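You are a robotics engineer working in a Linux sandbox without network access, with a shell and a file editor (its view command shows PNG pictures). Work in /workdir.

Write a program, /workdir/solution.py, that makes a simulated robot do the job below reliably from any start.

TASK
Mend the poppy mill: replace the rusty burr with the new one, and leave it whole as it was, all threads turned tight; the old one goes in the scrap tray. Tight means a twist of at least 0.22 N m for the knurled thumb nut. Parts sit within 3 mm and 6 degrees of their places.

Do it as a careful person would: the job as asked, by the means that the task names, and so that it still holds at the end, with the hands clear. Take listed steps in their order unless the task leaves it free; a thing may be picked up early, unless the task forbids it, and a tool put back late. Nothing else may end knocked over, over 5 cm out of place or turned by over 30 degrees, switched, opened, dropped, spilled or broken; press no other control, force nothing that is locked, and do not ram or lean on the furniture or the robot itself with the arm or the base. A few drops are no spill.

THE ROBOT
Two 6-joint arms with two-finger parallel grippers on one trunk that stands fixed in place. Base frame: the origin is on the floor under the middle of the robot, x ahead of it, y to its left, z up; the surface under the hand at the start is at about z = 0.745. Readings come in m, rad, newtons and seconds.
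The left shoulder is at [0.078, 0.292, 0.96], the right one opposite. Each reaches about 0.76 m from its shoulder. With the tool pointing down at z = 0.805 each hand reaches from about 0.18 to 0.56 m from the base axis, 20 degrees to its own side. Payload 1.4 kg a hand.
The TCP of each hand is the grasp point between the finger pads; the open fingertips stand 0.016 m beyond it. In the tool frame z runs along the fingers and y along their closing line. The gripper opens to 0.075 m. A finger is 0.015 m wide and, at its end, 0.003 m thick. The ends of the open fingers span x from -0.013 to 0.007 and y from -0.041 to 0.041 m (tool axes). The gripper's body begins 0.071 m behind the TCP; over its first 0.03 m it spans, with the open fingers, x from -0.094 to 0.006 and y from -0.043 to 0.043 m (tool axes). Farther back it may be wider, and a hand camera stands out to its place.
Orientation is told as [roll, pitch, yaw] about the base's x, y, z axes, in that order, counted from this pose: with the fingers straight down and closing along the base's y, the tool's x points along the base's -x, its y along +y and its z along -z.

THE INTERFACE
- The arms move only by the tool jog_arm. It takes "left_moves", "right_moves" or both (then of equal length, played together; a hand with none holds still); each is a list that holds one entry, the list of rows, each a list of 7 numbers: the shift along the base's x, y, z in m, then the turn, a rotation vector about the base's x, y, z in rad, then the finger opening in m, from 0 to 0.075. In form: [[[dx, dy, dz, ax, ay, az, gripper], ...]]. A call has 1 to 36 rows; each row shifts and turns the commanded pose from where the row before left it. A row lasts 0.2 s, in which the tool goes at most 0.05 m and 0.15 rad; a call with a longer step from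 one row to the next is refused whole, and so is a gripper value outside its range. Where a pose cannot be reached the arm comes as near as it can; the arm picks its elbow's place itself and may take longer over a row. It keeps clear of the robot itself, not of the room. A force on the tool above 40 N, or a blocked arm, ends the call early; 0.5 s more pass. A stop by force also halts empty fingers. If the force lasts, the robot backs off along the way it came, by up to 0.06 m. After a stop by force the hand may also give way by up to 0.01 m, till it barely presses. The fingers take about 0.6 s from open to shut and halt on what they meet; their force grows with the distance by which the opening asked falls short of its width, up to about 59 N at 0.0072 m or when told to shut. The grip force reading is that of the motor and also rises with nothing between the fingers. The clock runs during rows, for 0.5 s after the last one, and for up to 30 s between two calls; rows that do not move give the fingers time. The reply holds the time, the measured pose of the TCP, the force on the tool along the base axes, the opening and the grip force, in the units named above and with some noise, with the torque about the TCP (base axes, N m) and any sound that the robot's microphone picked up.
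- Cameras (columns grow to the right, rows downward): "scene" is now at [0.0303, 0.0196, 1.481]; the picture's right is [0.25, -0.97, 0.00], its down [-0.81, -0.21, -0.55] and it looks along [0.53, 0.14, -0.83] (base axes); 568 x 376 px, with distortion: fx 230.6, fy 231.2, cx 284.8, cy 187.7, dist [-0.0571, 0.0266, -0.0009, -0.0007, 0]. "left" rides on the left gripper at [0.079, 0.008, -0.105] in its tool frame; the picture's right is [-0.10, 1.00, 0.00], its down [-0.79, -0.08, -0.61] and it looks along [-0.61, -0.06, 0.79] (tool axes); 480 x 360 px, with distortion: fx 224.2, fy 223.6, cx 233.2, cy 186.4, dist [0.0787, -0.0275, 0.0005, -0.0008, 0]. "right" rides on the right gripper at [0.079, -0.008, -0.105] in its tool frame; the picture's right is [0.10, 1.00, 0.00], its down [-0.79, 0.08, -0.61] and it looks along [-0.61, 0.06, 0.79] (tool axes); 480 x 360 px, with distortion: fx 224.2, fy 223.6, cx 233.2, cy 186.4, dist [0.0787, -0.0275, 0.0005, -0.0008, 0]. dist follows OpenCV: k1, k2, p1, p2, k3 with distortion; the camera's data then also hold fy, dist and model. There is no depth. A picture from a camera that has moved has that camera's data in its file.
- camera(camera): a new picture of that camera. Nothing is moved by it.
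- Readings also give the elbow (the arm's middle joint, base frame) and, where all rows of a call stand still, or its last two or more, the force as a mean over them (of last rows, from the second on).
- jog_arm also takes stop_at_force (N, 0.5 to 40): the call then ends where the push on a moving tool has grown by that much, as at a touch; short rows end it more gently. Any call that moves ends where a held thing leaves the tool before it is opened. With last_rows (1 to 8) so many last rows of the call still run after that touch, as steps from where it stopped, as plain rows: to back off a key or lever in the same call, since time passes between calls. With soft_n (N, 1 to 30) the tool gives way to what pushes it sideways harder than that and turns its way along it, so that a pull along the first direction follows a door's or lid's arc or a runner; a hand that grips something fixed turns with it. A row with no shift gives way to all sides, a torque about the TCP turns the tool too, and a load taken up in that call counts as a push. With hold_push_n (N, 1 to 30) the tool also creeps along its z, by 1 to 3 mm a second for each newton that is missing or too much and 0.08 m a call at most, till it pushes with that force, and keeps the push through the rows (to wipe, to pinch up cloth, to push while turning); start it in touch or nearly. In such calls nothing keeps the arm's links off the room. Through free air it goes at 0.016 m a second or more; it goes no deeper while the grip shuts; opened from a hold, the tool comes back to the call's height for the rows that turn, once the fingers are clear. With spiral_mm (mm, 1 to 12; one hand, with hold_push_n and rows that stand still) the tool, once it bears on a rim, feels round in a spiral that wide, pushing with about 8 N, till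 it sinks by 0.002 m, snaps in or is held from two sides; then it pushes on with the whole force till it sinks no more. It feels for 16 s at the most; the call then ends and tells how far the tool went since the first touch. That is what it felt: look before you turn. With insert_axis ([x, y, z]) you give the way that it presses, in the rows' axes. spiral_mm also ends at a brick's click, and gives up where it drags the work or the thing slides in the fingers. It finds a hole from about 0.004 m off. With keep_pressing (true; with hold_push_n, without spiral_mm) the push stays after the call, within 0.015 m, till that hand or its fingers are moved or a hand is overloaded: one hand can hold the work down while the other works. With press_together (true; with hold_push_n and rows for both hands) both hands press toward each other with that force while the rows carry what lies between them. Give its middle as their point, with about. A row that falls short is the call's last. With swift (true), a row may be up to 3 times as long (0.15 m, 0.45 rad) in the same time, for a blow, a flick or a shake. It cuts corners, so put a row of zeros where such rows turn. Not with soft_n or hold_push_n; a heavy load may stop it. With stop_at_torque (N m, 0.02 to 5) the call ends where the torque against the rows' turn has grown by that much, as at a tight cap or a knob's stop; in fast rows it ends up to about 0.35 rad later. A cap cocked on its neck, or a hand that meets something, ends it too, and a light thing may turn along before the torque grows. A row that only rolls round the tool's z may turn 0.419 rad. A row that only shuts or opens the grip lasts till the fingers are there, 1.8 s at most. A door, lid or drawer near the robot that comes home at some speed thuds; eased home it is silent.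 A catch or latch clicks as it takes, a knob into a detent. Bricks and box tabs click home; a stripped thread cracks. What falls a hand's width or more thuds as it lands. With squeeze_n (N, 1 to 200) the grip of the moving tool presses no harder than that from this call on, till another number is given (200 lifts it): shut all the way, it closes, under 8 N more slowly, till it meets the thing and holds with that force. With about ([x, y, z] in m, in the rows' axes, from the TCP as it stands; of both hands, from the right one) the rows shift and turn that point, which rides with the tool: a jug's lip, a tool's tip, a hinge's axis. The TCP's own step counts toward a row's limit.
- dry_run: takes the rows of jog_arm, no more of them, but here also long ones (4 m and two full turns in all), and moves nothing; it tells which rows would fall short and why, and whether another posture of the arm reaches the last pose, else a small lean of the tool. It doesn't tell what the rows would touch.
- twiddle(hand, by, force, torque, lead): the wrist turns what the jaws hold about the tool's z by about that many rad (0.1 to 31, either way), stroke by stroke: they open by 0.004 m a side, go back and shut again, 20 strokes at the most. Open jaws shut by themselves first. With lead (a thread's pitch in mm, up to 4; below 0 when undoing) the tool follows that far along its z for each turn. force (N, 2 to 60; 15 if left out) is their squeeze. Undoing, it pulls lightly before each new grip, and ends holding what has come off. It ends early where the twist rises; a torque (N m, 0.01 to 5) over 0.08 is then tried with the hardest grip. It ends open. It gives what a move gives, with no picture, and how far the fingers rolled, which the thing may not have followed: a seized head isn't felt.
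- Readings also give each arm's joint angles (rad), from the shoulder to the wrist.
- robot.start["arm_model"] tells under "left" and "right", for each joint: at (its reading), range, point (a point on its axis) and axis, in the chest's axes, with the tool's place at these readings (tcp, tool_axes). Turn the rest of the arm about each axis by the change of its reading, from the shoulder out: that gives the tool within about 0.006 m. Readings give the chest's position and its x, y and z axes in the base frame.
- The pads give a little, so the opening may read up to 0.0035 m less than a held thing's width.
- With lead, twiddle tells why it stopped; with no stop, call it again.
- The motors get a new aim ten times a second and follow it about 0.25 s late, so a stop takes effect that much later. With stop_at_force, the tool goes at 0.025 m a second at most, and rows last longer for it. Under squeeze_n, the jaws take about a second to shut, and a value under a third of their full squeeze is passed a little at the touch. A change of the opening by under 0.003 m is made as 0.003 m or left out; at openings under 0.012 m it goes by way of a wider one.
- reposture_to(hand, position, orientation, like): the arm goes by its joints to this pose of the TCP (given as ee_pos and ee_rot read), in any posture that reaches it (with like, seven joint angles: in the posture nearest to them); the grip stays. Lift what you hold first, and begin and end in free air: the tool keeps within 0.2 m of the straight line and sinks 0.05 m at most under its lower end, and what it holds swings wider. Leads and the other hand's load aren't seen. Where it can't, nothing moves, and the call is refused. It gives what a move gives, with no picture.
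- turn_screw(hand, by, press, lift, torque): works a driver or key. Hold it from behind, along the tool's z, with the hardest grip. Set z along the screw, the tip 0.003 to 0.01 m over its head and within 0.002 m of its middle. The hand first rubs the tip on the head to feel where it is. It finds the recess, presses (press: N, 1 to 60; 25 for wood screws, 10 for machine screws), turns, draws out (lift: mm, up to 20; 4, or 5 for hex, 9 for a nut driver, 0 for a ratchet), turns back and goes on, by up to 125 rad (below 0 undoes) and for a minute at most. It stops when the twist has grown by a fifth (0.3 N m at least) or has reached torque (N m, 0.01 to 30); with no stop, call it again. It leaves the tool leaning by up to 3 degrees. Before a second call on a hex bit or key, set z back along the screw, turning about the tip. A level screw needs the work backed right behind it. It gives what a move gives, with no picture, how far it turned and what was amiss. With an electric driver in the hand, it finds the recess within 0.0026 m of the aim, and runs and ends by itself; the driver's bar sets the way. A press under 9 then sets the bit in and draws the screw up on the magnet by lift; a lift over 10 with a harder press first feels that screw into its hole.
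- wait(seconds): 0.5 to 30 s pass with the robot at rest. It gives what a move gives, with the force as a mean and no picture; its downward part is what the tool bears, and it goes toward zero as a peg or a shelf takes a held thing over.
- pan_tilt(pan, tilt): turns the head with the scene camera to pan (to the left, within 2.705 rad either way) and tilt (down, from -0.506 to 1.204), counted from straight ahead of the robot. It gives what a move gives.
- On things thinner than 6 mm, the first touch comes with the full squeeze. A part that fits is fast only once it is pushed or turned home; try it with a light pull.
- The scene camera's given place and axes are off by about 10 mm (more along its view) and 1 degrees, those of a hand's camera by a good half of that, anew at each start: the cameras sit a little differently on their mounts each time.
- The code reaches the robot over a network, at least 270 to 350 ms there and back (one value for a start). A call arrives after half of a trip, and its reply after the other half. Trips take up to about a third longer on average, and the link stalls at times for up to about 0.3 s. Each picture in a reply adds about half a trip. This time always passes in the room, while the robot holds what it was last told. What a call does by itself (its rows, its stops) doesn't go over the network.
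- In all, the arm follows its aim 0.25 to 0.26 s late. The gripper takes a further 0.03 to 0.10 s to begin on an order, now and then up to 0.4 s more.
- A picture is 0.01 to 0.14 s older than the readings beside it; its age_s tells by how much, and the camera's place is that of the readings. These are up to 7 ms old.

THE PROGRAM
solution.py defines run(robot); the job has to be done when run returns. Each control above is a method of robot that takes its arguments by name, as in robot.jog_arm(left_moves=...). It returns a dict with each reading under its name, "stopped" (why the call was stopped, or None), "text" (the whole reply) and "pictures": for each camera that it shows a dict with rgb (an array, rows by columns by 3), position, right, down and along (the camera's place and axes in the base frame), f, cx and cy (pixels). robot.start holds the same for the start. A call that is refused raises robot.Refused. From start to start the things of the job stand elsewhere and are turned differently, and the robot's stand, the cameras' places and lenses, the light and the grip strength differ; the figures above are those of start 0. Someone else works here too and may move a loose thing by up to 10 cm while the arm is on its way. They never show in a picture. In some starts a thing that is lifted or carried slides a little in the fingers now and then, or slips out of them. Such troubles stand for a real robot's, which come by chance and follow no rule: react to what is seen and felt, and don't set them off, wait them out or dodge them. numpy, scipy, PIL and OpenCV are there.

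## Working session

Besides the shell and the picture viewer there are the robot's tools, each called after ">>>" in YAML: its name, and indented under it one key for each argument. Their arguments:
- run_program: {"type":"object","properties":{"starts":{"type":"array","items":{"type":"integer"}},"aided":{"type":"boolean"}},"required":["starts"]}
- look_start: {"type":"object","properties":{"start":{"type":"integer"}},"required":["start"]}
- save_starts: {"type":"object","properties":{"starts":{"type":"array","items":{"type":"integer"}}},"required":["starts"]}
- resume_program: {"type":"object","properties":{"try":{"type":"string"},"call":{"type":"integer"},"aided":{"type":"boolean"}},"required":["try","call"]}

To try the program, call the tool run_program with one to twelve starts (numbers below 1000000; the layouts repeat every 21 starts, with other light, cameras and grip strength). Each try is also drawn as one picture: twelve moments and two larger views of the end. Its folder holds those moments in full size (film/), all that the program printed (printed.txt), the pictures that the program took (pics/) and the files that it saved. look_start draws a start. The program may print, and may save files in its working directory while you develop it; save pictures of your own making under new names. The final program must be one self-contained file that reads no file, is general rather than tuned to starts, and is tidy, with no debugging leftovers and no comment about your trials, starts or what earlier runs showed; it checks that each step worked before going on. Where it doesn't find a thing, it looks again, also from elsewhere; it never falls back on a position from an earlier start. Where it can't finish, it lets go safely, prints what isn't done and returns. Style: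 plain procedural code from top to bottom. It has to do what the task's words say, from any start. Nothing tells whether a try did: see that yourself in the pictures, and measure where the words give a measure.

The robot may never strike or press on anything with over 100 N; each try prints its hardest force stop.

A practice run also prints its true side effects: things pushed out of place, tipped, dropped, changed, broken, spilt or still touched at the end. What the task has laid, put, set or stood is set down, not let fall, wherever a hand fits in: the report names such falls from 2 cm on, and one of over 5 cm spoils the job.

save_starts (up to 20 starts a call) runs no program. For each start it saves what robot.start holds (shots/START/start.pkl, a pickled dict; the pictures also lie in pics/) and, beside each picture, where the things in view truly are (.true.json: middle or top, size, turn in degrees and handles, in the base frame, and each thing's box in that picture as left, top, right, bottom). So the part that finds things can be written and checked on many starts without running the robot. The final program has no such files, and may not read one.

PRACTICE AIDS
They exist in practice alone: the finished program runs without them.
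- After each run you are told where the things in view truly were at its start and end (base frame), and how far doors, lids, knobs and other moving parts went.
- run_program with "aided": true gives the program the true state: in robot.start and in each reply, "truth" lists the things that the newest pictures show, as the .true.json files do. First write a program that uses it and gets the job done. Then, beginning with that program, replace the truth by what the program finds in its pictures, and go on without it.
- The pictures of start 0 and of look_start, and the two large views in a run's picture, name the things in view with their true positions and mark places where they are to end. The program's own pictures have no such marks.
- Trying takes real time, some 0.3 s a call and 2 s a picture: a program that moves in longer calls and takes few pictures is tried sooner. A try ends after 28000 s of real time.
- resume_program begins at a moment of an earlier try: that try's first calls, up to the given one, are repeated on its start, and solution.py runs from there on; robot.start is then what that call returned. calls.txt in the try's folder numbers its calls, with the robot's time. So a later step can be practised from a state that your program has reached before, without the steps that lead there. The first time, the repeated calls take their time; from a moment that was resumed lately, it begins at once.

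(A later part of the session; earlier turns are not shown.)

```bash
cd /workdir; cut -c1-260 runs/004*/printed.txt | sed 's/  */ /g'
```

```text
 t=1.9 left p=[0.3916 0.2479 0.9302] cmd-p=[ 8.4 2.1 -0.2] rot=[-0.004 0.016 0.016] cmd=[0. 0. 0.] F=[-6.3, 0.6, -2.4] T=[-0.06, 0.07, 0.08] w=0.075 gf=0.0 stop=None pics=[]

zero t=3.0 cmd=[0. 0. 0.] [0. 0. 0.] got=[3.4 0.2 0.5] p=[0.395 0.2481 0.9307] rot=[-0.005, 0.007, 0.005] dq=[ 0. 0.005 0. -0.012 0. 0.002 -0.01 ] F=[-5.3, -0.1, -2.0] None 
zero t=4.0 cmd=[0. 0. 0.] [0. 0. 0.] got=[0.1 0. 0. ] p=[0.3951 0.2481 0.9307] rot=[-0.005, 0.007, 0.005] dq=[0. 0. 0. 0. 0. 0. 0.] F=[-6.3, 0.6, -0.9] None 
zero t=5.0 cmd=[0. 0. 0.] [0. 0. 0.] got=[0.1 0. 0.1] p=[0.3952 0.2481 0.9308] rot=[-0.005, 0.007, 0.005] dq=[0. 0. 0. 0. 0. 0. 0.] F=[-6.3, -0.5, -1.1] None 
zero10 t=7.9 cmd=[0. 0. 0.] [0. 0. 0.] got=[0.3 0.1 0. ] p=[0.3955 0.2482 0.9308] rot=[-0.005, 0.007, 0.005] dq=[ 0. 0. 0. -0.002 -0.002 0. 0. ] F=[-6.1, 0.1, -1.0] None 
wait t=10.8 left p=[0.3955 0.2482 0.9312] cmd-p=[ 4.5 1.8 -1.2] rot=[-0.006 0.006 0.007] cmd=[0. 0. 0.] F=[-5.7, -0.1, -0.7] T=[-0.01, 0.06, 0.02] w=0.075 gf=0.1 stop=None pics=[]
ax0 t=11.9 cmd=[2. 0. 0.] [0. 0. 0.] got=[2.1 0. 0.6] p=[0.3976 0.2482 0.9318] rot=[-0.005, 0.002, 0.007] dq=[ 0. 0.004 0. -0.009 0.002 0. 0. ] F=[-6.5, 0.1, -1.3] None 
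ax0 t=12.9 cmd=[2. 0. 0.] [0. 0. 0.] got=[ 3.4 -0.3 0.3] p=[0.401 0.2479 0.9321] rot=[-0.005, -0.003, 0.005] dq=[-0.002 0.007 0. -0.014 0. 0. 0. ] F=[-7.0, 1.0, -2.2] None 
ax0 t=13.9 cmd=[2. 0. 0.] [0. 0. 0.] got=[ 2.2 -0.3 0.2] p=[0.4032 0.2476 0.9323] rot=[-0.007, -0.007, 0.005] dq=[ 0. 0.005 0. -0.009 0. 0. -0.002] F=[-7.3, 0.5, -1.7] None 
ax0 t=14.9 cmd=[2. 0. 0.] [0. 0. 0.] got=[ 2.7 -0.2 0.1] p=[0.4059 0.2474 0.9324] rot=[-0.007, -0.009, 0.005] dq=[ 0. 0.01 0. -0.014 0.003 0. 0. ] F=[-7.2, 0.3, -1.9] None 
ax0 t=16.0 cmd=[2. 0. 0.] [0. 0. 0.] got=[ 2. -0.2 -1. ] p=[0.4079 0.2472 0.9314] rot=[-0.007, -0.009, 0.005] dq=[ 0. 0.009 0. -0.012 0.004 0. 0. ] F=[-7.0, 0.7, -2.2] None 
ax0 t=17.1 cmd=[2. 0. 0.] [0. 0. 0.] got=[ 1.6 -0.3 0.6] p=[0.4095 0.2469 0.932 ] rot=[-0.007, -0.011, 0.005] dq=[ 0. 0.005 0. -0.009 0.001 0. 0. ] F=[-8.1, -0.4, -1.7] None 
ax0 t=18.1 cmd=[2. 0. 0.] [0. 0. 0.] got=[ 3.1 -0.1 0.4] p=[0.4126 0.2468 0.9324] rot=[-0.007, -0.011, 0.003] dq=[ 0. 0.012 0. -0.019 0.007 0. -0.002] F=[-6.9, 0.9, -3.2] None 
ax0 t=19.1 cmd=[2. 0. 0.] [0. 0. 0.] got=[ 2.5 -0.3 0.4] p=[0.4151 0.2465 0.9328] rot=[-0.007, -0.011, 0.003] dq=[ 0. 0.009 0. -0.015 0.007 0. 0. ] F=[-7.2, 0.4, -1.1] None 
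ax0 t=20.1 cmd=[-2. 0. 0.] [0. 0. 0.] got=[-0.1 0. 0.2] p=[0.415 0.2465 0.933 ] rot=[-0.007, -0.011, 0.003] dq=[ 0. 0. 0. -0.002 0.002 0. 0. ] F=[-3.3, -0.4, -0.3] None 
ax0 t=21.2 cmd=[-2. 0. 0.] [0. 0. 0.] got=[0.2 0. 0.1] p=[0.4152 0.2465 0.9331] rot=[-0.007, -0.011, 0.003] dq=[ 0. 0. 0. 0. -0.002 0. 0. ] F=[2.1, -0.6, 1.5] None 
ax0 t=22.2 cmd=[-2. 0. 0.] [0. 0. 0.] got=[-3.3 0.8 -2.4] p=[0.4119 0.2473 0.9307] rot=[-0.005, 0.001, 0.004] dq=[0. 0. 0. 0.012 0. 0. 0. ] F=[4.5, -1.2, 1.9] None 
ax0 t=23.2 cmd=[-2. 0. 0.] [0. 0. 0.] got=[-3.5 0.3 -2.4] p=[0.4084 0.2476 0.9283] rot=[-0.003, 0.014, 0.003] dq=[0. 0. 0. 0.012 0. 0. 0. ] F=[4.9, -0.8, 1.4] None 
ax0 t=24.3 cmd=[-2. 0. 0.] [0. 0. 0.] got=[-1.7 0.1 -1.7] p=[0.4067 0.2477 0.9266] rot=[-0.002, 0.019, 0.004] dq=[ 0. -0.002 0. 0.009 0. 0. 0. ] F=[6.4, -1.5, 1.8] None 
ax0 t=25.3 cmd=[-2. 0. 0.] [0. 0. 0.] got=[-3.6 0.2 -2.2] p=[0.4031 0.2479 0.9244] rot=[-0.002, 0.028, 0.004] dq=[ 0. -0.003 0. 0.017 -0.005 0. 0. ] F=[6.3, -1.3, 0.9] None 
ax0 t=26.3 cmd=[-2. 0. 0.] [0. 0. 0.] got=[-0.8 0.1 1.4] p=[0.4023 0.248 0.9258] rot=[-0.002, 0.024, 0.003] dq=[ 0. -0.009 0. 0.007 -0.003 0. 0. ] F=[6.3, -0.5, 0.9] None 
ax0 t=27.4 cmd=[-2. 0. 0.] [0. 0. 0.] got=[-1.4 0.1 -0.4] p=[0.4009 0.2481 0.9254] rot=[-0.002, 0.024, 0.002] dq=[ 0.002 -0.005 0. 0.009 -0.002 0. 0. ] F=[7.7, -1.3, 1.4] None 
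ax1 t=28.4 cmd=[0. 2. 0.] [0. 0. 0.] got=[ 0.2 0.8 -0.1] p=[0.4011 0.2489 0.9253] rot=[-0.002, 0.023, 0.003] dq=[-0.002 -0.002 0. 0.002 -0.002 0. 0. ] F=[7.9, -1.3, 0.6] None 
ax1 t=29.4 cmd=[0. 2. 0.] [0. 0. 0.] got=[-0.9 0.8 -0.2] p=[0.4002 0.2497 0.9251] rot=[-0.002, 0.024, 0.002] dq=[-0.004 -0.002 0. 0.005 -0.002 0. -0.003] F=[6.6, -1.9, 1.0] None 
ax1 t=30.5 cmd=[0. 2. 0.] [0. 0. 0.] got=[0.2 1.7 0.2] p=[0.4004 0.2514 0.9253] rot=[-0.002, 0.024, 0.003] dq=[-0.003 0. 0. 0. 0. 0. -0.005] F=[7.9, -1.3, 1.0] None 
ax1 t=31.5 cmd=[0. 2. 0.] [0. 0. 0.] got=[-0.9 1.8 -0.2] p=[0.3995 0.2532 0.9251] rot=[-0.002, 0.024, 0.003] dq=[-0.005 -0.003 0. 0.005 -0.001 0. -0.004] F=[6.6, -1.8, 1.3] None 
ax1 t=32.6 cmd=[0. 2. 0.] [0. 0. 0.] got=[ 0.4 2.4 -0.4] p=[0.3999 0.2556 0.9247] rot=[-0.002, 0.024, 0.003] dq=[-0.006 0. 0. 0.002 -0.002 0. -0.005] F=[6.8, -1.8, 1.3] None 
ax1 t=33.6 cmd=[0. 2. 0.] [0. 0. 0.] got=[ 0. 2.3 -0.2] p=[0.3999 0.2579 0.9245] rot=[-0.002, 0.024, 0.003] dq=[-0.007 -0.002 0. 0.002 -0.002 0. -0.007] F=[7.1, -1.7, 0.7] None 
ax1 t=34.6 cmd=[0. 2. 0.] [0. 0. 0.] got=[0. 1.5 0. ] p=[0.3999 0.2594 0.9245] rot=[-0.002, 0.024, 0.003] dq=[-0.003 0. 0. 0.002 0.002 0. -0.004] F=[6.1, -1.5, -0.2] None 
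ax1 t=35.7 cmd=[0. 2. 0.] [0. 0. 0.] got=[-0.1 2.1 -0.1] p=[0.3998 0.2615 0.9244] rot=[-0.002, 0.024, 0.002] dq=[-0.005 0. 0. 0. -0.002 0.001 -0.005] F=[6.7, -1.2, 0.5] None 
ax1 t=36.7 cmd=[ 0. -2. 0.] [0. 0. 0.] got=[-0.1 0.1 0. ] p=[0.3997 0.2616 0.9244] rot=[-0.002, 0.024, 0.002] dq=[ 0. 0. 0. 0. 0.002 0. -0.002] F=[4.7, -0.5, 0.8] None 
ax1 t=37.8 cmd=[ 0. -2. 0.] [0. 0. 0.] got=[ 0.1 -0.7 0.1] p=[0.3998 0.2609 0.9245] rot=[-0.002, 0.025, 0.0] dq=[ 0.001 0. 0. 0. 0. -0.001 0. ] F=[4.8, -0.7, -0.5] None 
ax1 t=38.8 cmd=[ 0. -2. 0.] [0. 0. 0.] got=[-0.1 -0.8 0. ] p=[0.3997 0.2601 0.9245] rot=[-0.002, 0.025, -0.002] dq=[ 0.004 0. 0. 0. -0.002 0. 0.002] F=[5.0, -0.4, 0.6] None 
ax1 t=39.8 cmd=[ 0. -2. 0.] [0. 0. 0.] got=[-0.2 -0.5 0. ] p=[0.3995 0.2596 0.9245] rot=[-0.002, 0.026, -0.001] dq=[0. 0. 0. 0. 0.002 0. 0. ] F=[3.6, 0.1, -0.5] None 
ax1 t=40.8 cmd=[ 0. -2. 0.] [0. 0. 0.] got=[ 0. -1.1 0.2] p=[0.3995 0.2585 0.9247] rot=[-0.002, 0.026, 0.0] dq=[0.003 0. 0. 0. 0. 0. 0.005] F=[2.2, 0.5, -0.3] None 
ax1 t=41.9 cmd=[ 0. -2. 0.] [0. 0. 0.] got=[-0.1 -2.8 -0.3] p=[0.3994 0.2557 0.9244] rot=[-0.002, 0.024, 0.0] dq=[ 0.006 0. 0. 0. -0.002 0. 0.006] F=[2.7, 0.3, -0.6] None 
ax1 t=42.9 cmd=[ 0. -2. 0.] [0. 0. 0.] got=[-0.2 -1.3 0.1] p=[0.3992 0.2544 0.9245] rot=[-0.002, 0.024, 0.002] dq=[0.005 0. 0. 0. 0. 0. 0.005] F=[2.9, 0.5, -0.4] None 
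ax1 t=43.9 cmd=[ 0. -2. 0.] [0. 0. 0.] got=[-0.4 -1.7 0. ] p=[0.3988 0.2527 0.9245] rot=[-0.002, 0.024, 0.0] dq=[ 0.003 -0.002 0. 0. 0.002 0. 0.003] F=[2.3, 0.5, -1.2] None 
ax2 t=45.0 cmd=[0. 0. 2.] [0. 0. 0.] got=[-0.2 0. 0.2] p=[0.3986 0.2527 0.9247] rot=[-0.002, 0.026, 0.002] dq=[0. 0. 0. 0. 0. 0. 0.002] F=[-0.1, 1.8, -2.0] None 
ax2 t=46.0 cmd=[0. 0. 2.] [0. 0. 0.] got=[-0.1 -0.1 0.2] p=[0.3985 0.2526 0.9249] rot=[-0.002, 0.026, 0.002] dq=[0. 0. 0. 0. 0.002 0. 0. ] F=[-1.0, 0.7, -2.7] None 
ax2 t=47.0 cmd=[0. 0. 2.] [0. 0. 0.] got=[-0.6 0. 1. ] p=[0.3979 0.2526 0.9259] rot=[-0.002, 0.028, 0.002] dq=[ 0. 0. 0. -0.004 0.003 0. 0. ] F=[-1.3, 0.7, -3.4] None 
ax2 t=48.1 cmd=[0. 0. 2.] [0. 0. 0.] got=[1.2 0. 2.3] p=[0.3991 0.2526 0.9282] rot=[-0.002, 0.024, 0.002] dq=[ 0. 0. 0. -0.01 0.007 0. 0. ] F=[-2.1, 1.2, -2.4] None 
ax2 t=49.1 cmd=[0. 0. 2.] [0. 0. 0.] got=[ 0.1 -0.2 2.7] p=[0.3992 0.2524 0.9309] rot=[-0.001, 0.026, 0.002] dq=[ 0.002 0. 0. -0.009 0.012 0. 0. ] F=[-1.1, 2.1, -3.0] None 
ax2 t=50.1 cmd=[0. 0. 2.] [0. 0. 0.] got=[-1.1 -0.1 0.3] p=[0.3981 0.2523 0.9312] rot=[-0.002, 0.029, 0.002] dq=[ 0. 0. 0. -0.002 0.004 0. 0.002] F=[-0.4, 0.5, -2.3] None 
ax2 t=51.2 cmd=[0. 0. 2.] [0. 0. 0.] got=[0.2 0.1 2. ] p=[0.3983 0.2524 0.9332] rot=[-0.002, 0.029, 0.002] dq=[ 0. 0. 0. -0.007 0.009 0. 0. ] F=[-1.4, 1.5, -2.2] None 
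ax2 t=52.3 cmd=[0. 0. 2.] [0. 0. 0.] got=[-0.2 -0.3 1.9] p=[0.3981 0.2521 0.9351] rot=[-0.002, 0.029, 0.002] dq=[ 0. -0.001 0. -0.005 0.007 0. 0. ] F=[-0.8, 0.0, -2.9] None 
ax2 t=53.3 cmd=[ 0. 0. -2.] [0. 0. 0.] got=[-0.1 0. 0.2] p=[0.398 0.2521 0.9353] rot=[0.0, 0.031, 0.002] dq=[ 0. 0. 0. -0.002 0.001 0. 0. ] F=[1.3, 0.6, -2.6] None 
ax2 t=54.3 cmd=[ 0. 0. -2.] [0. 0. 0.] got=[ 0.3 -0.2 0. ] p=[0.3983 0.2519 0.9353] rot=[-0.002, 0.03, 0.002] dq=[ 0. 0. 0. 0. -0.001 0. 0. ] F=[2.1, 1.2, -1.4] None 
ax2 t=55.4 cmd=[ 0. 0. -2.] [0. 0. 0.] got=[ 0.4 0. -0.2] p=[0.3987 0.2519 0.9351] rot=[-0.002, 0.028, 0.0] dq=[ 0. 0. 0. 0. -0.002 0. 0. ] F=[3.2, 0.1, -0.3] None 
ax2 t=56.4 cmd=[ 0. 0. -2.] [0. 0. 0.] got=[ 1.5 -0.2 -0.5] p=[0.4002 0.2517 0.9346] rot=[-0.002, 0.021, 0.0] dq=[ 0.002 0. 0. 0.002 -0.007 0. 0. ] F=[6.5, 0.6, 1.1] None 
ax2 t=57.5 cmd=[ 0. 0. -2.] [0. 0. 0.] got=[ 1. -0.2 -0.3] p=[0.4012 0.2515 0.9343] rot=[-0.002, 0.018, 0.0] dq=[ 0. 0. 0. 0. -0.005 0. 0. ] F=[4.9, 0.2, 1.7] None 
ax2 t=58.5 cmd=[ 0. 0. -2.] [0. 0. 0.] got=[-0.7 0.1 -2.4] p=[0.4005 0.2516 0.9319] rot=[-0.002, 0.019, 0.0] dq=[ 0. 0. 0. 0.01 -0.007 0. 0. ] F=[5.7, -0.4, 1.5] None 
ax2 t=59.5 cmd=[ 0. 0. -2.] [0. 0. 0.] got=[ 0.6 -0.2 -0.8] p=[0.4011 0.2514 0.9311] rot=[-0.003, 0.014, 0.0] dq=[ 0. 0. 0. 0.004 -0.007 0. 0. ] F=[4.9, -1.0, 1.6] None 
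ax2 t=60.6 cmd=[ 0. 0. -2.] [0. 0. 0.] got=[ 0.2 -0.2 -1.8] p=[0.4013 0.2512 0.9293] rot=[-0.003, 0.014, 0.0] dq=[ 0. 0. 0. 0.005 -0.009 0. 0. ] F=[5.4, -0.1, 1.6] None 
long ax0 t=63.4 cmd=[20. 0. 0.] [0. 0. 0.] got=[17.2 -1.3 4.3] p=[0.4185 0.2499 0.9336] rot=[-0.005, -0.012, 0.001] dq=[-0.002 0.043 0. -0.087 0.019 0.001 0. ] F=[-7.4, 0.7, -2.3] None 
zero t=64.8 cmd=[0. 0. 0.] [0. 0. 0.] got=[-0.3 0. 0.2] p=[0.4182 0.2499 0.9338] rot=[-0.005, -0.011, 0.001] dq=[ 0. 0.002 0. -0.002 0.002 0. 0. ] F=[-6.9, 1.1, -1.6] None 
long ax0 t=67.7 cmd=[-20. 0. 0.] [0. 0. 0.] got=[-17.1 1.2 -9.1] p=[0.4011 0.2511 0.9247] rot=[-0.002, 0.025, 0.0] dq=[ 0.002 -0.033 0. 0.093 -0.025 -0.001 0. ] F=[8.4, 0.3, 0.1] None 
zero t=69.1 cmd=[0. 0. 0.] [0. 0. 0.] got=[ 0.1 -0.1 0. ] p=[0.4012 0.251 0.9247] rot=[-0.002, 0.023, 0.0] dq=[ 0. 0. 0. 0. -0.001 0. 0. ] F=[6.8, -0.8, 1.2] None 
long ax0 t=71.9 cmd=[20. 0. 0.] [0. 0. 0.] got=[17. -1.3 8.8] p=[0.4182 0.2497 0.9335] rot=[-0.005, -0.01, 0.002] dq=[-0.002 0.031 0. -0.088 0.022 0.001 0. ] F=[-6.5, 1.1, -1.4] None 
zero t=73.3 cmd=[0. 0. 0.] [0. 0. 0.] got=[-0.1 0.1 -0.4] p=[0.4181 0.2498 0.9331] rot=[-0.005, -0.009, 0.002] dq=[ 0. 0.002 0. -0.001 0. 0. 0. ] F=[-7.8, 0.1, -2.4] None 
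long ax0 t=76.2 cmd=[-20. 0. 0.] [0. 0. 0.] got=[-17.2 1.2 -7.9] p=[0.4009 0.251 0.9252] rot=[-0.002, 0.024, 0.0] dq=[ 0.004 -0.035 0. 0.09 -0.021 0. 0. ] F=[6.6, -0.6, 1.1] None 
zero t=77.6 cmd=[0. 0. 0.] [0. 0. 0.] got=[-1. 0.2 -1.2] p=[0.3999 0.2512 0.924 ] rot=[-0.002, 0.024, 0.0] dq=[-0.002 -0.002 0. 0.007 -0.003 0. 0. ] F=[7.7, 0.0, 1.3] None 
long ax1 t=80.4 cmd=[ 0. 20. 0.] [0. 0. 0.] got=[ 0.8 14.7 1. ] p=[0.4007 0.2659 0.925 ] rot=[-0.002, 0.023, 0.004] dq=[-0.037 -0.007 0. 0.006 -0.002 0. -0.033] F=[6.8, -1.6, 1.2] None 
zero t=81.8 cmd=[0. 0. 0.] [0. 0. 0.] got=[-0.1 0.1 0. ] p=[0.4006 0.266 0.925 ] rot=[-0.002, 0.023, 0.004] dq=[ 0. 0. 0. 0. 0. 0. -0.002] F=[5.8, -0.3, -0.1] None 
long ax1 t=84.7 cmd=[ 0. -20. 0.] [0. 0. 0.] got=[ -1.7 -14. -0.1] p=[0.3989 0.252 0.9249] rot=[-0.002, 0.023, 0.0] dq=[0.037 0. 0. 0. 0. 0. 0.035] F=[2.9, 0.5, -0.2] None 
zero t=86.1 cmd=[0. 0. 0.] [0. 0. 0.] got=[ 0. -0.2 0. ] p=[0.3989 0.2518 0.9249] rot=[-0.002, 0.023, 0.0] dq=[0. 0. 0. 0. 0. 0. 0.] F=[1.8, 0.5, 0.3] None 
long ax1 t=88.9 cmd=[ 0. 20. 0.] [0. 0. 0.] got=[ 1.5 14. 0.1] p=[0.4004 0.2658 0.925 ] rot=[-0.002, 0.023, 0.004] dq=[-0.037 -0.001 0. 0.001 0. 0. -0.033] F=[6.1, -1.3, 1.3] None 
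zero t=90.3 cmd=[0. 0. 0.] [0. 0. 0.] got=[0. 0.2 0. ] p=[0.4004 0.266 0.925 ] rot=[-0.002, 0.023, 0.004] dq=[ 0. 0. 0. 0. 0. 0. -0.002] F=[4.6, -2.0, 1.3] None 
long ax1 t=93.2 cmd=[ 0. -20. 0.] [0. 0. 0.] got=[ -1.4 -13. 0.1] p=[0.399 0.253 0.9251] rot=[-0.002, 0.023, 0.0] dq=[0.033 0. 0. 0. 0. 0. 0.031] F=[1.8, 0.3, -1.2] None 
zero t=94.6 cmd=[0. 0. 0.] [0. 0. 0.] got=[ 0. -0.3 0.1] p=[0.399 0.2527 0.9252] rot=[-0.002, 0.023, 0.002] dq=[0. 0. 0. 0. 0. 0. 0.002] F=[1.7, 0.9, -0.9] None 
long ax2 t=97.4 cmd=[ 0. 0. 20.] [0. 0. 0.] got=[-0.8 -0.5 13.9] p=[0.3982 0.2522 0.9391] rot=[0.0, 0.03, 0.002] dq=[ 0.002 -0.002 0. -0.052 0.06 0. 0.002] F=[-0.4, 1.6, -3.2] None 
zero t=98.9 cmd=[0. 0. 0.] [0. 0. 0.] got=[-0.5 0. 0.4] p=[0.3977 0.2522 0.9395] rot=[0.0, 0.031, 0.002] dq=[ 0. 0. 0. -0.002 0.003 0. 0. ] F=[-0.6, 0.8, -3.4] None 
long ax2 t=101.8 cmd=[ 0. 0. -20.] [0. 0. 0.] got=[ 3.5 -0.6 -10.8] p=[0.4012 0.2516 0.9287] rot=[-0.002, 0.012, 0.002] dq=[ 0.002 0. 0. 0.039 -0.058 0. 0. ] F=[5.5, 0.0, 1.6] None 
zero t=103.2 cmd=[0. 0. 0.] [0. 0. 0.] got=[ 0.3 -0.1 -0.2] p=[0.4015 0.2515 0.9285] rot=[-0.002, 0.011, 0.0] dq=[ 0. 0. 0. 0.001 -0.001 0. 0. ] F=[4.2, -0.3, 1.4] None 
long ax2 t=106.0 cmd=[ 0. 0. 20.] [0. 0. 0.] got=[-3.3 0.3 11.6] p=[0.3982 0.2518 0.9401] rot=[0.0, 0.028, 0.0] dq=[ 0. 0. 0. -0.042 0.057 0. 0. ] F=[-1.1, 0.4, -3.0] None 
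zero t=107.5 cmd=[0. 0. 0.] [0. 0. 0.] got=[-0.4 0. 0.4] p=[0.3978 0.2518 0.9405] rot=[0.0, 0.028, 0.0] dq=[0. 0. 0. 0. 0.004 0. 0. ] F=[-0.8, 0.3, -3.9] None 
long ax2 t=110.3 cmd=[ 0. 0. -20.] [0. 0. 0.] got=[ 2.9 -0.5 -11.8] p=[0.4007 0.2513 0.9287] rot=[-0.002, 0.014, 0.0] dq=[ 0. 0. 0. 0.044 -0.058 0. 0. ] F=[5.1, -0.1, 1.3] None 
zero t=111.7 cmd=[0. 0. 0.] [0. 0. 0.] got=[ 0.4 -0.2 -0.1] p=[0.4011 0.2511 0.9286] rot=[-0.002, 0.012, 0.0] dq=[ 0. 0. 0. 0. -0.003 0. 0. ] F=[5.0, -0.1, 1.0] None 
```

```bash
cd /workdir; cat > solution.py <<'E'
import sys,os
sys.path.insert(0,'/workdir')
from lib0 import *
def run(robot):
    init(robot)
    move('left',[0.33,0.165,0.97],[0,-0.3,0],hold=2); snap('left','a1')
    move('left',[0.36,0.165,0.93],[0,-0.8,0],hold=2); snap('left','a2')
    move('left',[0.42,0.165,0.93],[0,-0.8,0],hold=2); snap('left','a3')
    move('left',[0.435,0.165,0.885],[0,-0.9,0],hold=2); snap('left','a4')
    move('left',[0.38,0.165,0.885],[0,-0.9,0],hold=2); snap('left','a5')
    move('left',[0.38,0.165,0.83],[0,-0.9,0],hold=2); snap('left','a6')
    move('left',[0.42,0.165,0.825],[0,-0.9,0],hold=2); snap('left','a7')
    move('left',[0.36,0.165,0.84],[0,-0.9,0],hold=2)
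    move('left',[0.36,0.36,0.84],[0,-0.6,0],hold=2)
    move('left',[0.52,0.369,0.80],[0,-0.3,0],hold=2); snap('left','b1')
    move('left',[0.53,0.369,0.80],[0,-0.6,0],hold=2); snap('left','b2')
    move('left',[0.50,0.369,0.80],[0,0,0],hold=2); snap('left','b3')
    move('left',[0.40,0.36,0.95],[0,-0.3,0],hold=2)
    move('left',[0.32,0.05,0.95],[0,-0.3,0],hold=2)
    move('right',[0.32,-0.15,0.99],[0,-0.3,0],hold=2)
    move('right',[0.32,-0.10,1.02],[0,-0.9,1.3],hold=2); snap('right','g1'); snap('left','g2')
    move('left',[0.32,0.05,0.95],[0,-0.3,0],g=0.03,hold=4); snap('right','g3'); snap('left','g4')
    move('left',[0.32,0.05,0.95],[0,-0.3,0],g=0.0,hold=4); snap('right','g5'); snap('left','g6')
E
```

```text
(no output)
```

>>> run_program:
  starts: [0]
  aided: true

```text
start 0: the program ran to its end; ended at 48 s after 34 calls; force stops 0; side effects: none; picture: runs/005_start0/film.png
truly, at the start (base frame, m): poppy mill foot middle [0.441, 0.165, 0.821], turned -83.0 degrees; new burr middle [0.528, 0.369, 0.757], turned -105.0 degrees; dark runner middle [0.441, 0.165, 0.809], turned -83.0 degrees; brass hopper middle [0.441, 0.165, 0.837], turned -83.0 degrees; mill crank middle [0.445, 0.131, 0.868], turned -83.0 degrees; thrust collar middle [0.441, 0.165, 0.867], turned -83.0 degrees; knurled thumb nut middle [0.441, 0.165, 0.88], turned -83.0 degrees; axle cap middle [0.441, 0.165, 0.896], turned -83.0 degrees; rusty burr middle [0.441, 0.165, 0.793], turned -83.0 degrees; scrap top [0.543, -0.088, 0.749], turned -113.0 degrees; serviette middle [0.544, -0.363, 0.766], its own corners [[0.512, -0.341, 0.746], [0.521, -0.447, 0.746], [0.634, -0.363, 0.757], [0.534, -0.266, 0.746]], 22% lying open; scrap tray middle [0.543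, -0.088, 0.756], turned -113.0 degrees; spares board middle [0.528, 0.369, 0.75], turned -105.0 degrees
truly, at the end (base frame, m): poppy mill foot middle [0.441, 0.165, 0.821], turned -83.0 degrees; new burr middle [0.528, 0.369, 0.757], turned -105.0 degrees; dark runner middle [0.441, 0.165, 0.809], turned -83.0 degrees; brass hopper middle [0.441, 0.165, 0.837], turned -83.0 degrees; mill crank middle [0.445, 0.131, 0.868], turned -83.0 degrees; thrust collar middle [0.441, 0.165, 0.867], turned -83.0 degrees; knurled thumb nut middle [0.441, 0.165, 0.88], turned -83.0 degrees; axle cap middle [0.441, 0.165, 0.896], turned -83.0 degrees; rusty burr middle [0.441, 0.165, 0.793], turned -83.0 degrees; scrap top [0.543, -0.088, 0.749], turned -113.0 degrees; scrap tray middle [0.543, -0.088, 0.756], turned -113.0 degrees; spares board middle [0.528, 0.369, 0.75], turned -105.0 degrees; serviette middle [0.544, -0.363, 0.766], its own corners [[0.512, -0.341, 0.746], [0.521, -0.447, 0.746], [0.634, -0.363, 0.757], [0.534, -0.266, 0.746]], 22% lying open; mill leaflet middle [0.756, 0.094, 0.878], turned -91.0 degrees
 0.005] cmd=[ 0.  -0.9  0. ] F=[5.3, -1.9, -0.7] T=[-0.03, -0.03, -0.09] w=0.075 gf=0.1 stop=None pics=[]
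 t=13.0 left p=[0.3837 0.1645 0.8337] cmd-p=[-3.7  0.5 -3.7] rot=[-0.009 -0.897  0.004] cmd=[ 0.  -0.9  0. ] F=[-0.2, 0.2, 3.3] T=[0.05, 0.1, -0.06] w=0.075 gf=0.0 stop=None pics=[]
 t=15.1 left p=[0.4134 0.1664 0.8252] cmd-p=[ 6.6 -1.4 -0.2] rot=[ 0.003 -0.892  0.005] cmd=[ 0.  -0.9  0. ] F=[-4.2, 0.9, 2.3] T=[0.02, 0.02, 0.06] w=0.075 gf=0.0 stop=None pics=[]
 t=17.4 left p=[0.365  0.1622 0.8402] cmd-p=[-5.   2.8 -0.2] rot=[-0.016 -0.902  0.009] cmd=[ 0.  -0.9  0. ] F=[4.3, -1.5, -3.2] T=[-0.01, -0.05, -0.07] w=0.075 gf=0.1 stop=None pics=[]
 t=20.1 left p=[0.3586 0.3603 0.8398] cmd-p=[ 1.4 -0.3  0.2] rot=[ 0.011 -0.607  0.002] cmd=[ 0.  -0.6  0. ] F=[-4.2, -2.4, -0.1] T=[0.05, -0.05, 0.06] w=0.075 gf=0.1 stop=None pics=[]
 t=22.5 left p=[0.5216 0.3703 0.8056] cmd-p=[-1.6 -1.3 -5.6] rot=[-0.005 -0.323  0.   ] cmd=[ 0.  -0.3  0. ] F=[-8.3, -0.8, 0.4] T=[-0.01, -0.05, -0.07] w=0.075 gf=0.0 stop=None pics=[]
 t=24.8 left p=[0.5274 0.3691 0.7899] cmd-p=[ 2.6 -0.1 10.1] rot=[ 0.009 -0.566 -0.01 ] cmd=[ 0.  -0.6  0. ] F=[6.8, 0.6, -1.5] T=[0.03, 0.08, 0.0] w=0.075 gf=0.1 stop=None pics=[]
 t=27.5 left p=[0.5001 0.372  0.8064] cmd-p=[-0.1 -3.  -6.4] rot=[-0.007 -0.016  0.005] cmd=[0. 0. 0.] F=[-10.5, -1.1, 0.6] T=[-0.05, -0.04, 0.01] w=0.075 gf=0.1 stop=None pics=[]
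 t=30.6 left p=[0.4039 0.3613 0.9485] cmd-p=[-3.9 -1.3  1.5] rot=[ 0.009 -0.297  0.   ] cmd=[ 0.  -0.3  0. ] F=[5.1, 1.3, 1.6] T=[0.04, 0.02, 0.06] w=0.075 gf=0.2 stop=None pics=[]
 t=34.0 left p=[0.3184 0.052  0.9505] cmd-p=[ 1.6 -2.  -0.5] rot=[-0.011 -0.3   -0.005] cmd=[ 0.  -0.3  0. ] F=[-3.3, 5.1, -1.7] T=[-0.06, -0.04, -0.04] w=0.075 gf=0.0 stop=None pics=[]
 t=36.6 right p=[ 0.3167 -0.1496  0.9818] cmd-p=[ 3.3 -0.4  8.2] rot=[-0.009 -0.281  0.019] cmd=[ 0.  -0.3  0. ] F=[1.2, -1.7, -3.0] T=[0.06, -0.03, 0.08] w=0.075 gf=0.0 stop=None pics=[]
 t=40.3 right p=[ 0.3186 -0.1001  1.0234] cmd-p=[ 1.4  0.1 -3.4] rot=[ 0.005 -0.895  1.283] cmd=[ 0.  -0.9  1.3] F=[-0.2, 1.1, 1.8] T=[-0.06, 0.12, -0.04] w=0.075 gf=0.2 stop=None pics=[]
 t=43.5 left p=[0.319  0.0513 0.9512] cmd-p=[ 1.  -1.3 -1.2] rot=[-0.012 -0.3   -0.002] cmd=[ 0.  -0.3  0. ] F=[-3.0, 3.2, -1.2] T=[-0.06, 0.0, -0.06] w=0.0305 gf=0.1 stop=None pics=[]
 t=46.5 left p=[0.3191 0.0512 0.9513] cmd-p=[ 0.9 -1.2 -1.3] rot=[-0.012 -0.302  0.   ] cmd=[ 0.  -0.3  0. ] F=[-2.0, 3.8, -1.4] T=[-0.09, -0.03, -0.1] w=0.0 gf=41.2 stop=None pics=[]
```

```bash
cd /workdir; python3 - <<'E'
import cv2,glob
from mont import mont
d=sorted(glob.glob('runs/*'))[-1]+'/'
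mont([cv2.rotate(cv2.imread(d+n+'.png'),cv2.ROTATE_180) for n in ['a2','a3','a4','a5','a6','a7']],'v/a.png',3,1.35)
mont([cv2.rotate(cv2.imread(d+n+'.png'),cv2.ROTATE_180) for n in ['b1','b2','b3','g1','g2','g3','g4','g5','g6']],'v/b.png',3,1.2)
E
```

```text
(no output)
```

View /workdir/v/a.png

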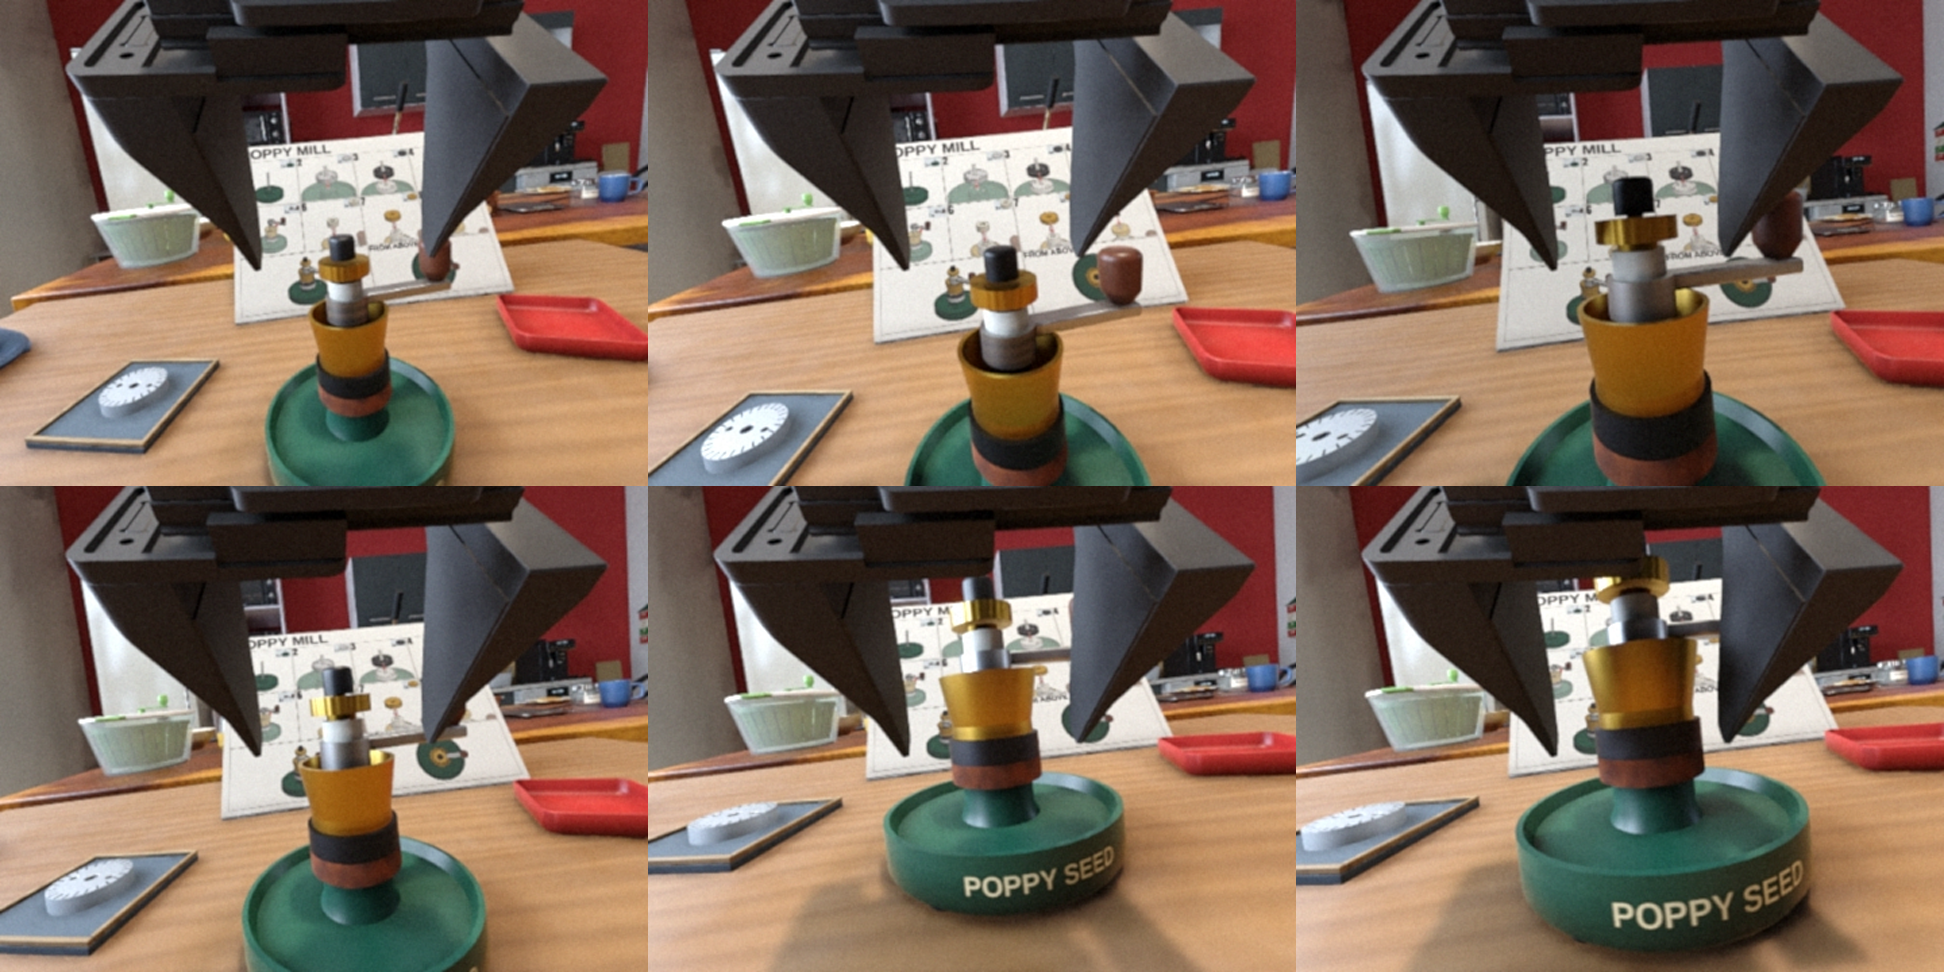

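View /workdir/v/b.png

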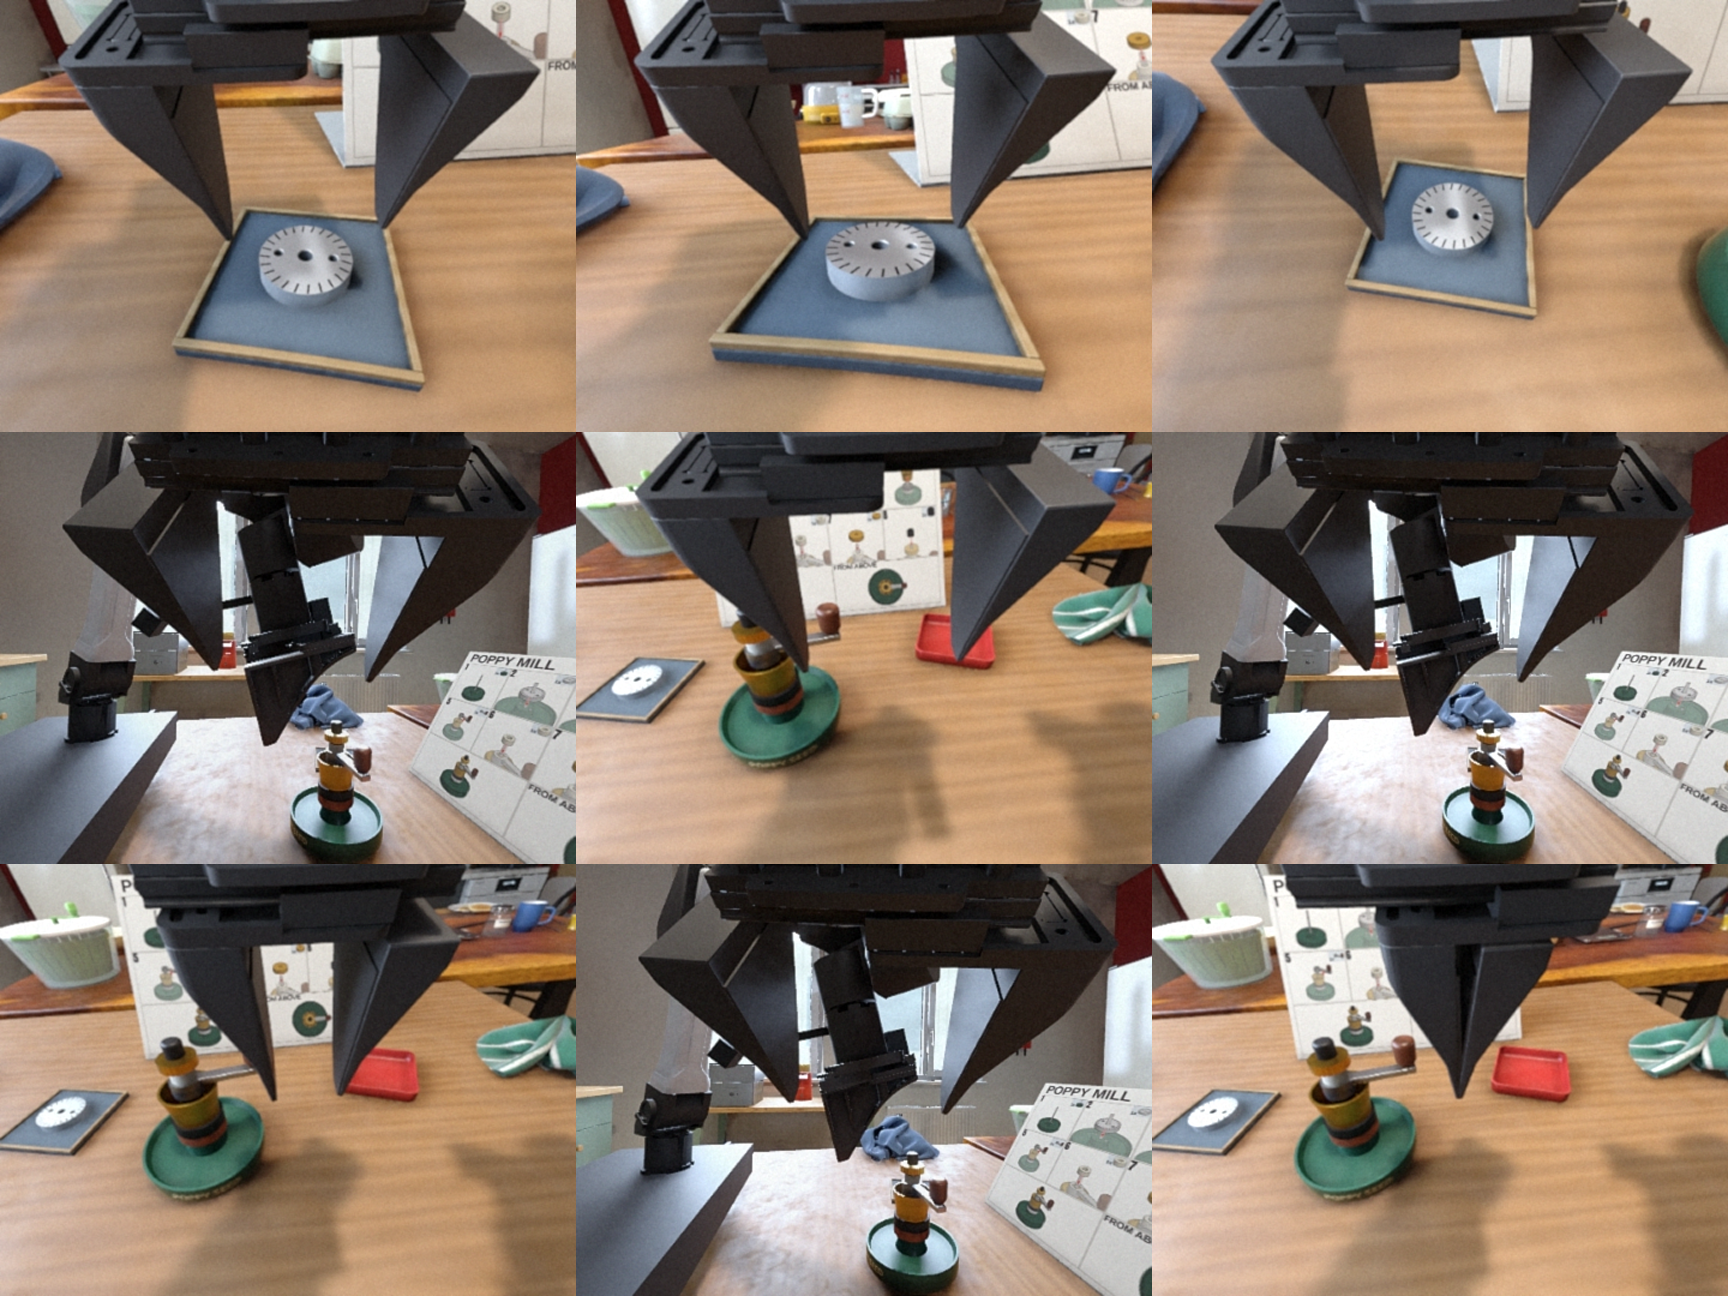

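```bash
cd /workdir; python3 - <<'E'
import cv2,glob,numpy as np
d='runs/005_start0/'
def z(n,b,s): 
    im=cv2.rotate(cv2.imread(d+n+'.png'),cv2.ROTATE_180)[b[1]:b[3],b[0]:b[2]]
    return cv2.resize(im,None,fx=s,fy=s,interpolation=cv2.INTER_CUBIC)
from mont import mont
mont([z('a4',(170,110,400,360),3.6),z('a3',(170,110,400,360),3.6)],'v/a.png',2,1)
g=z('g5',(120,30,330,260),4); g=(255*(g/255.)**0.5).astype(np.uint8)
mont([g,z('b1',(200,170,310,270),8)],'v/b.png',2,1)
E
```

```text
(no output)
```

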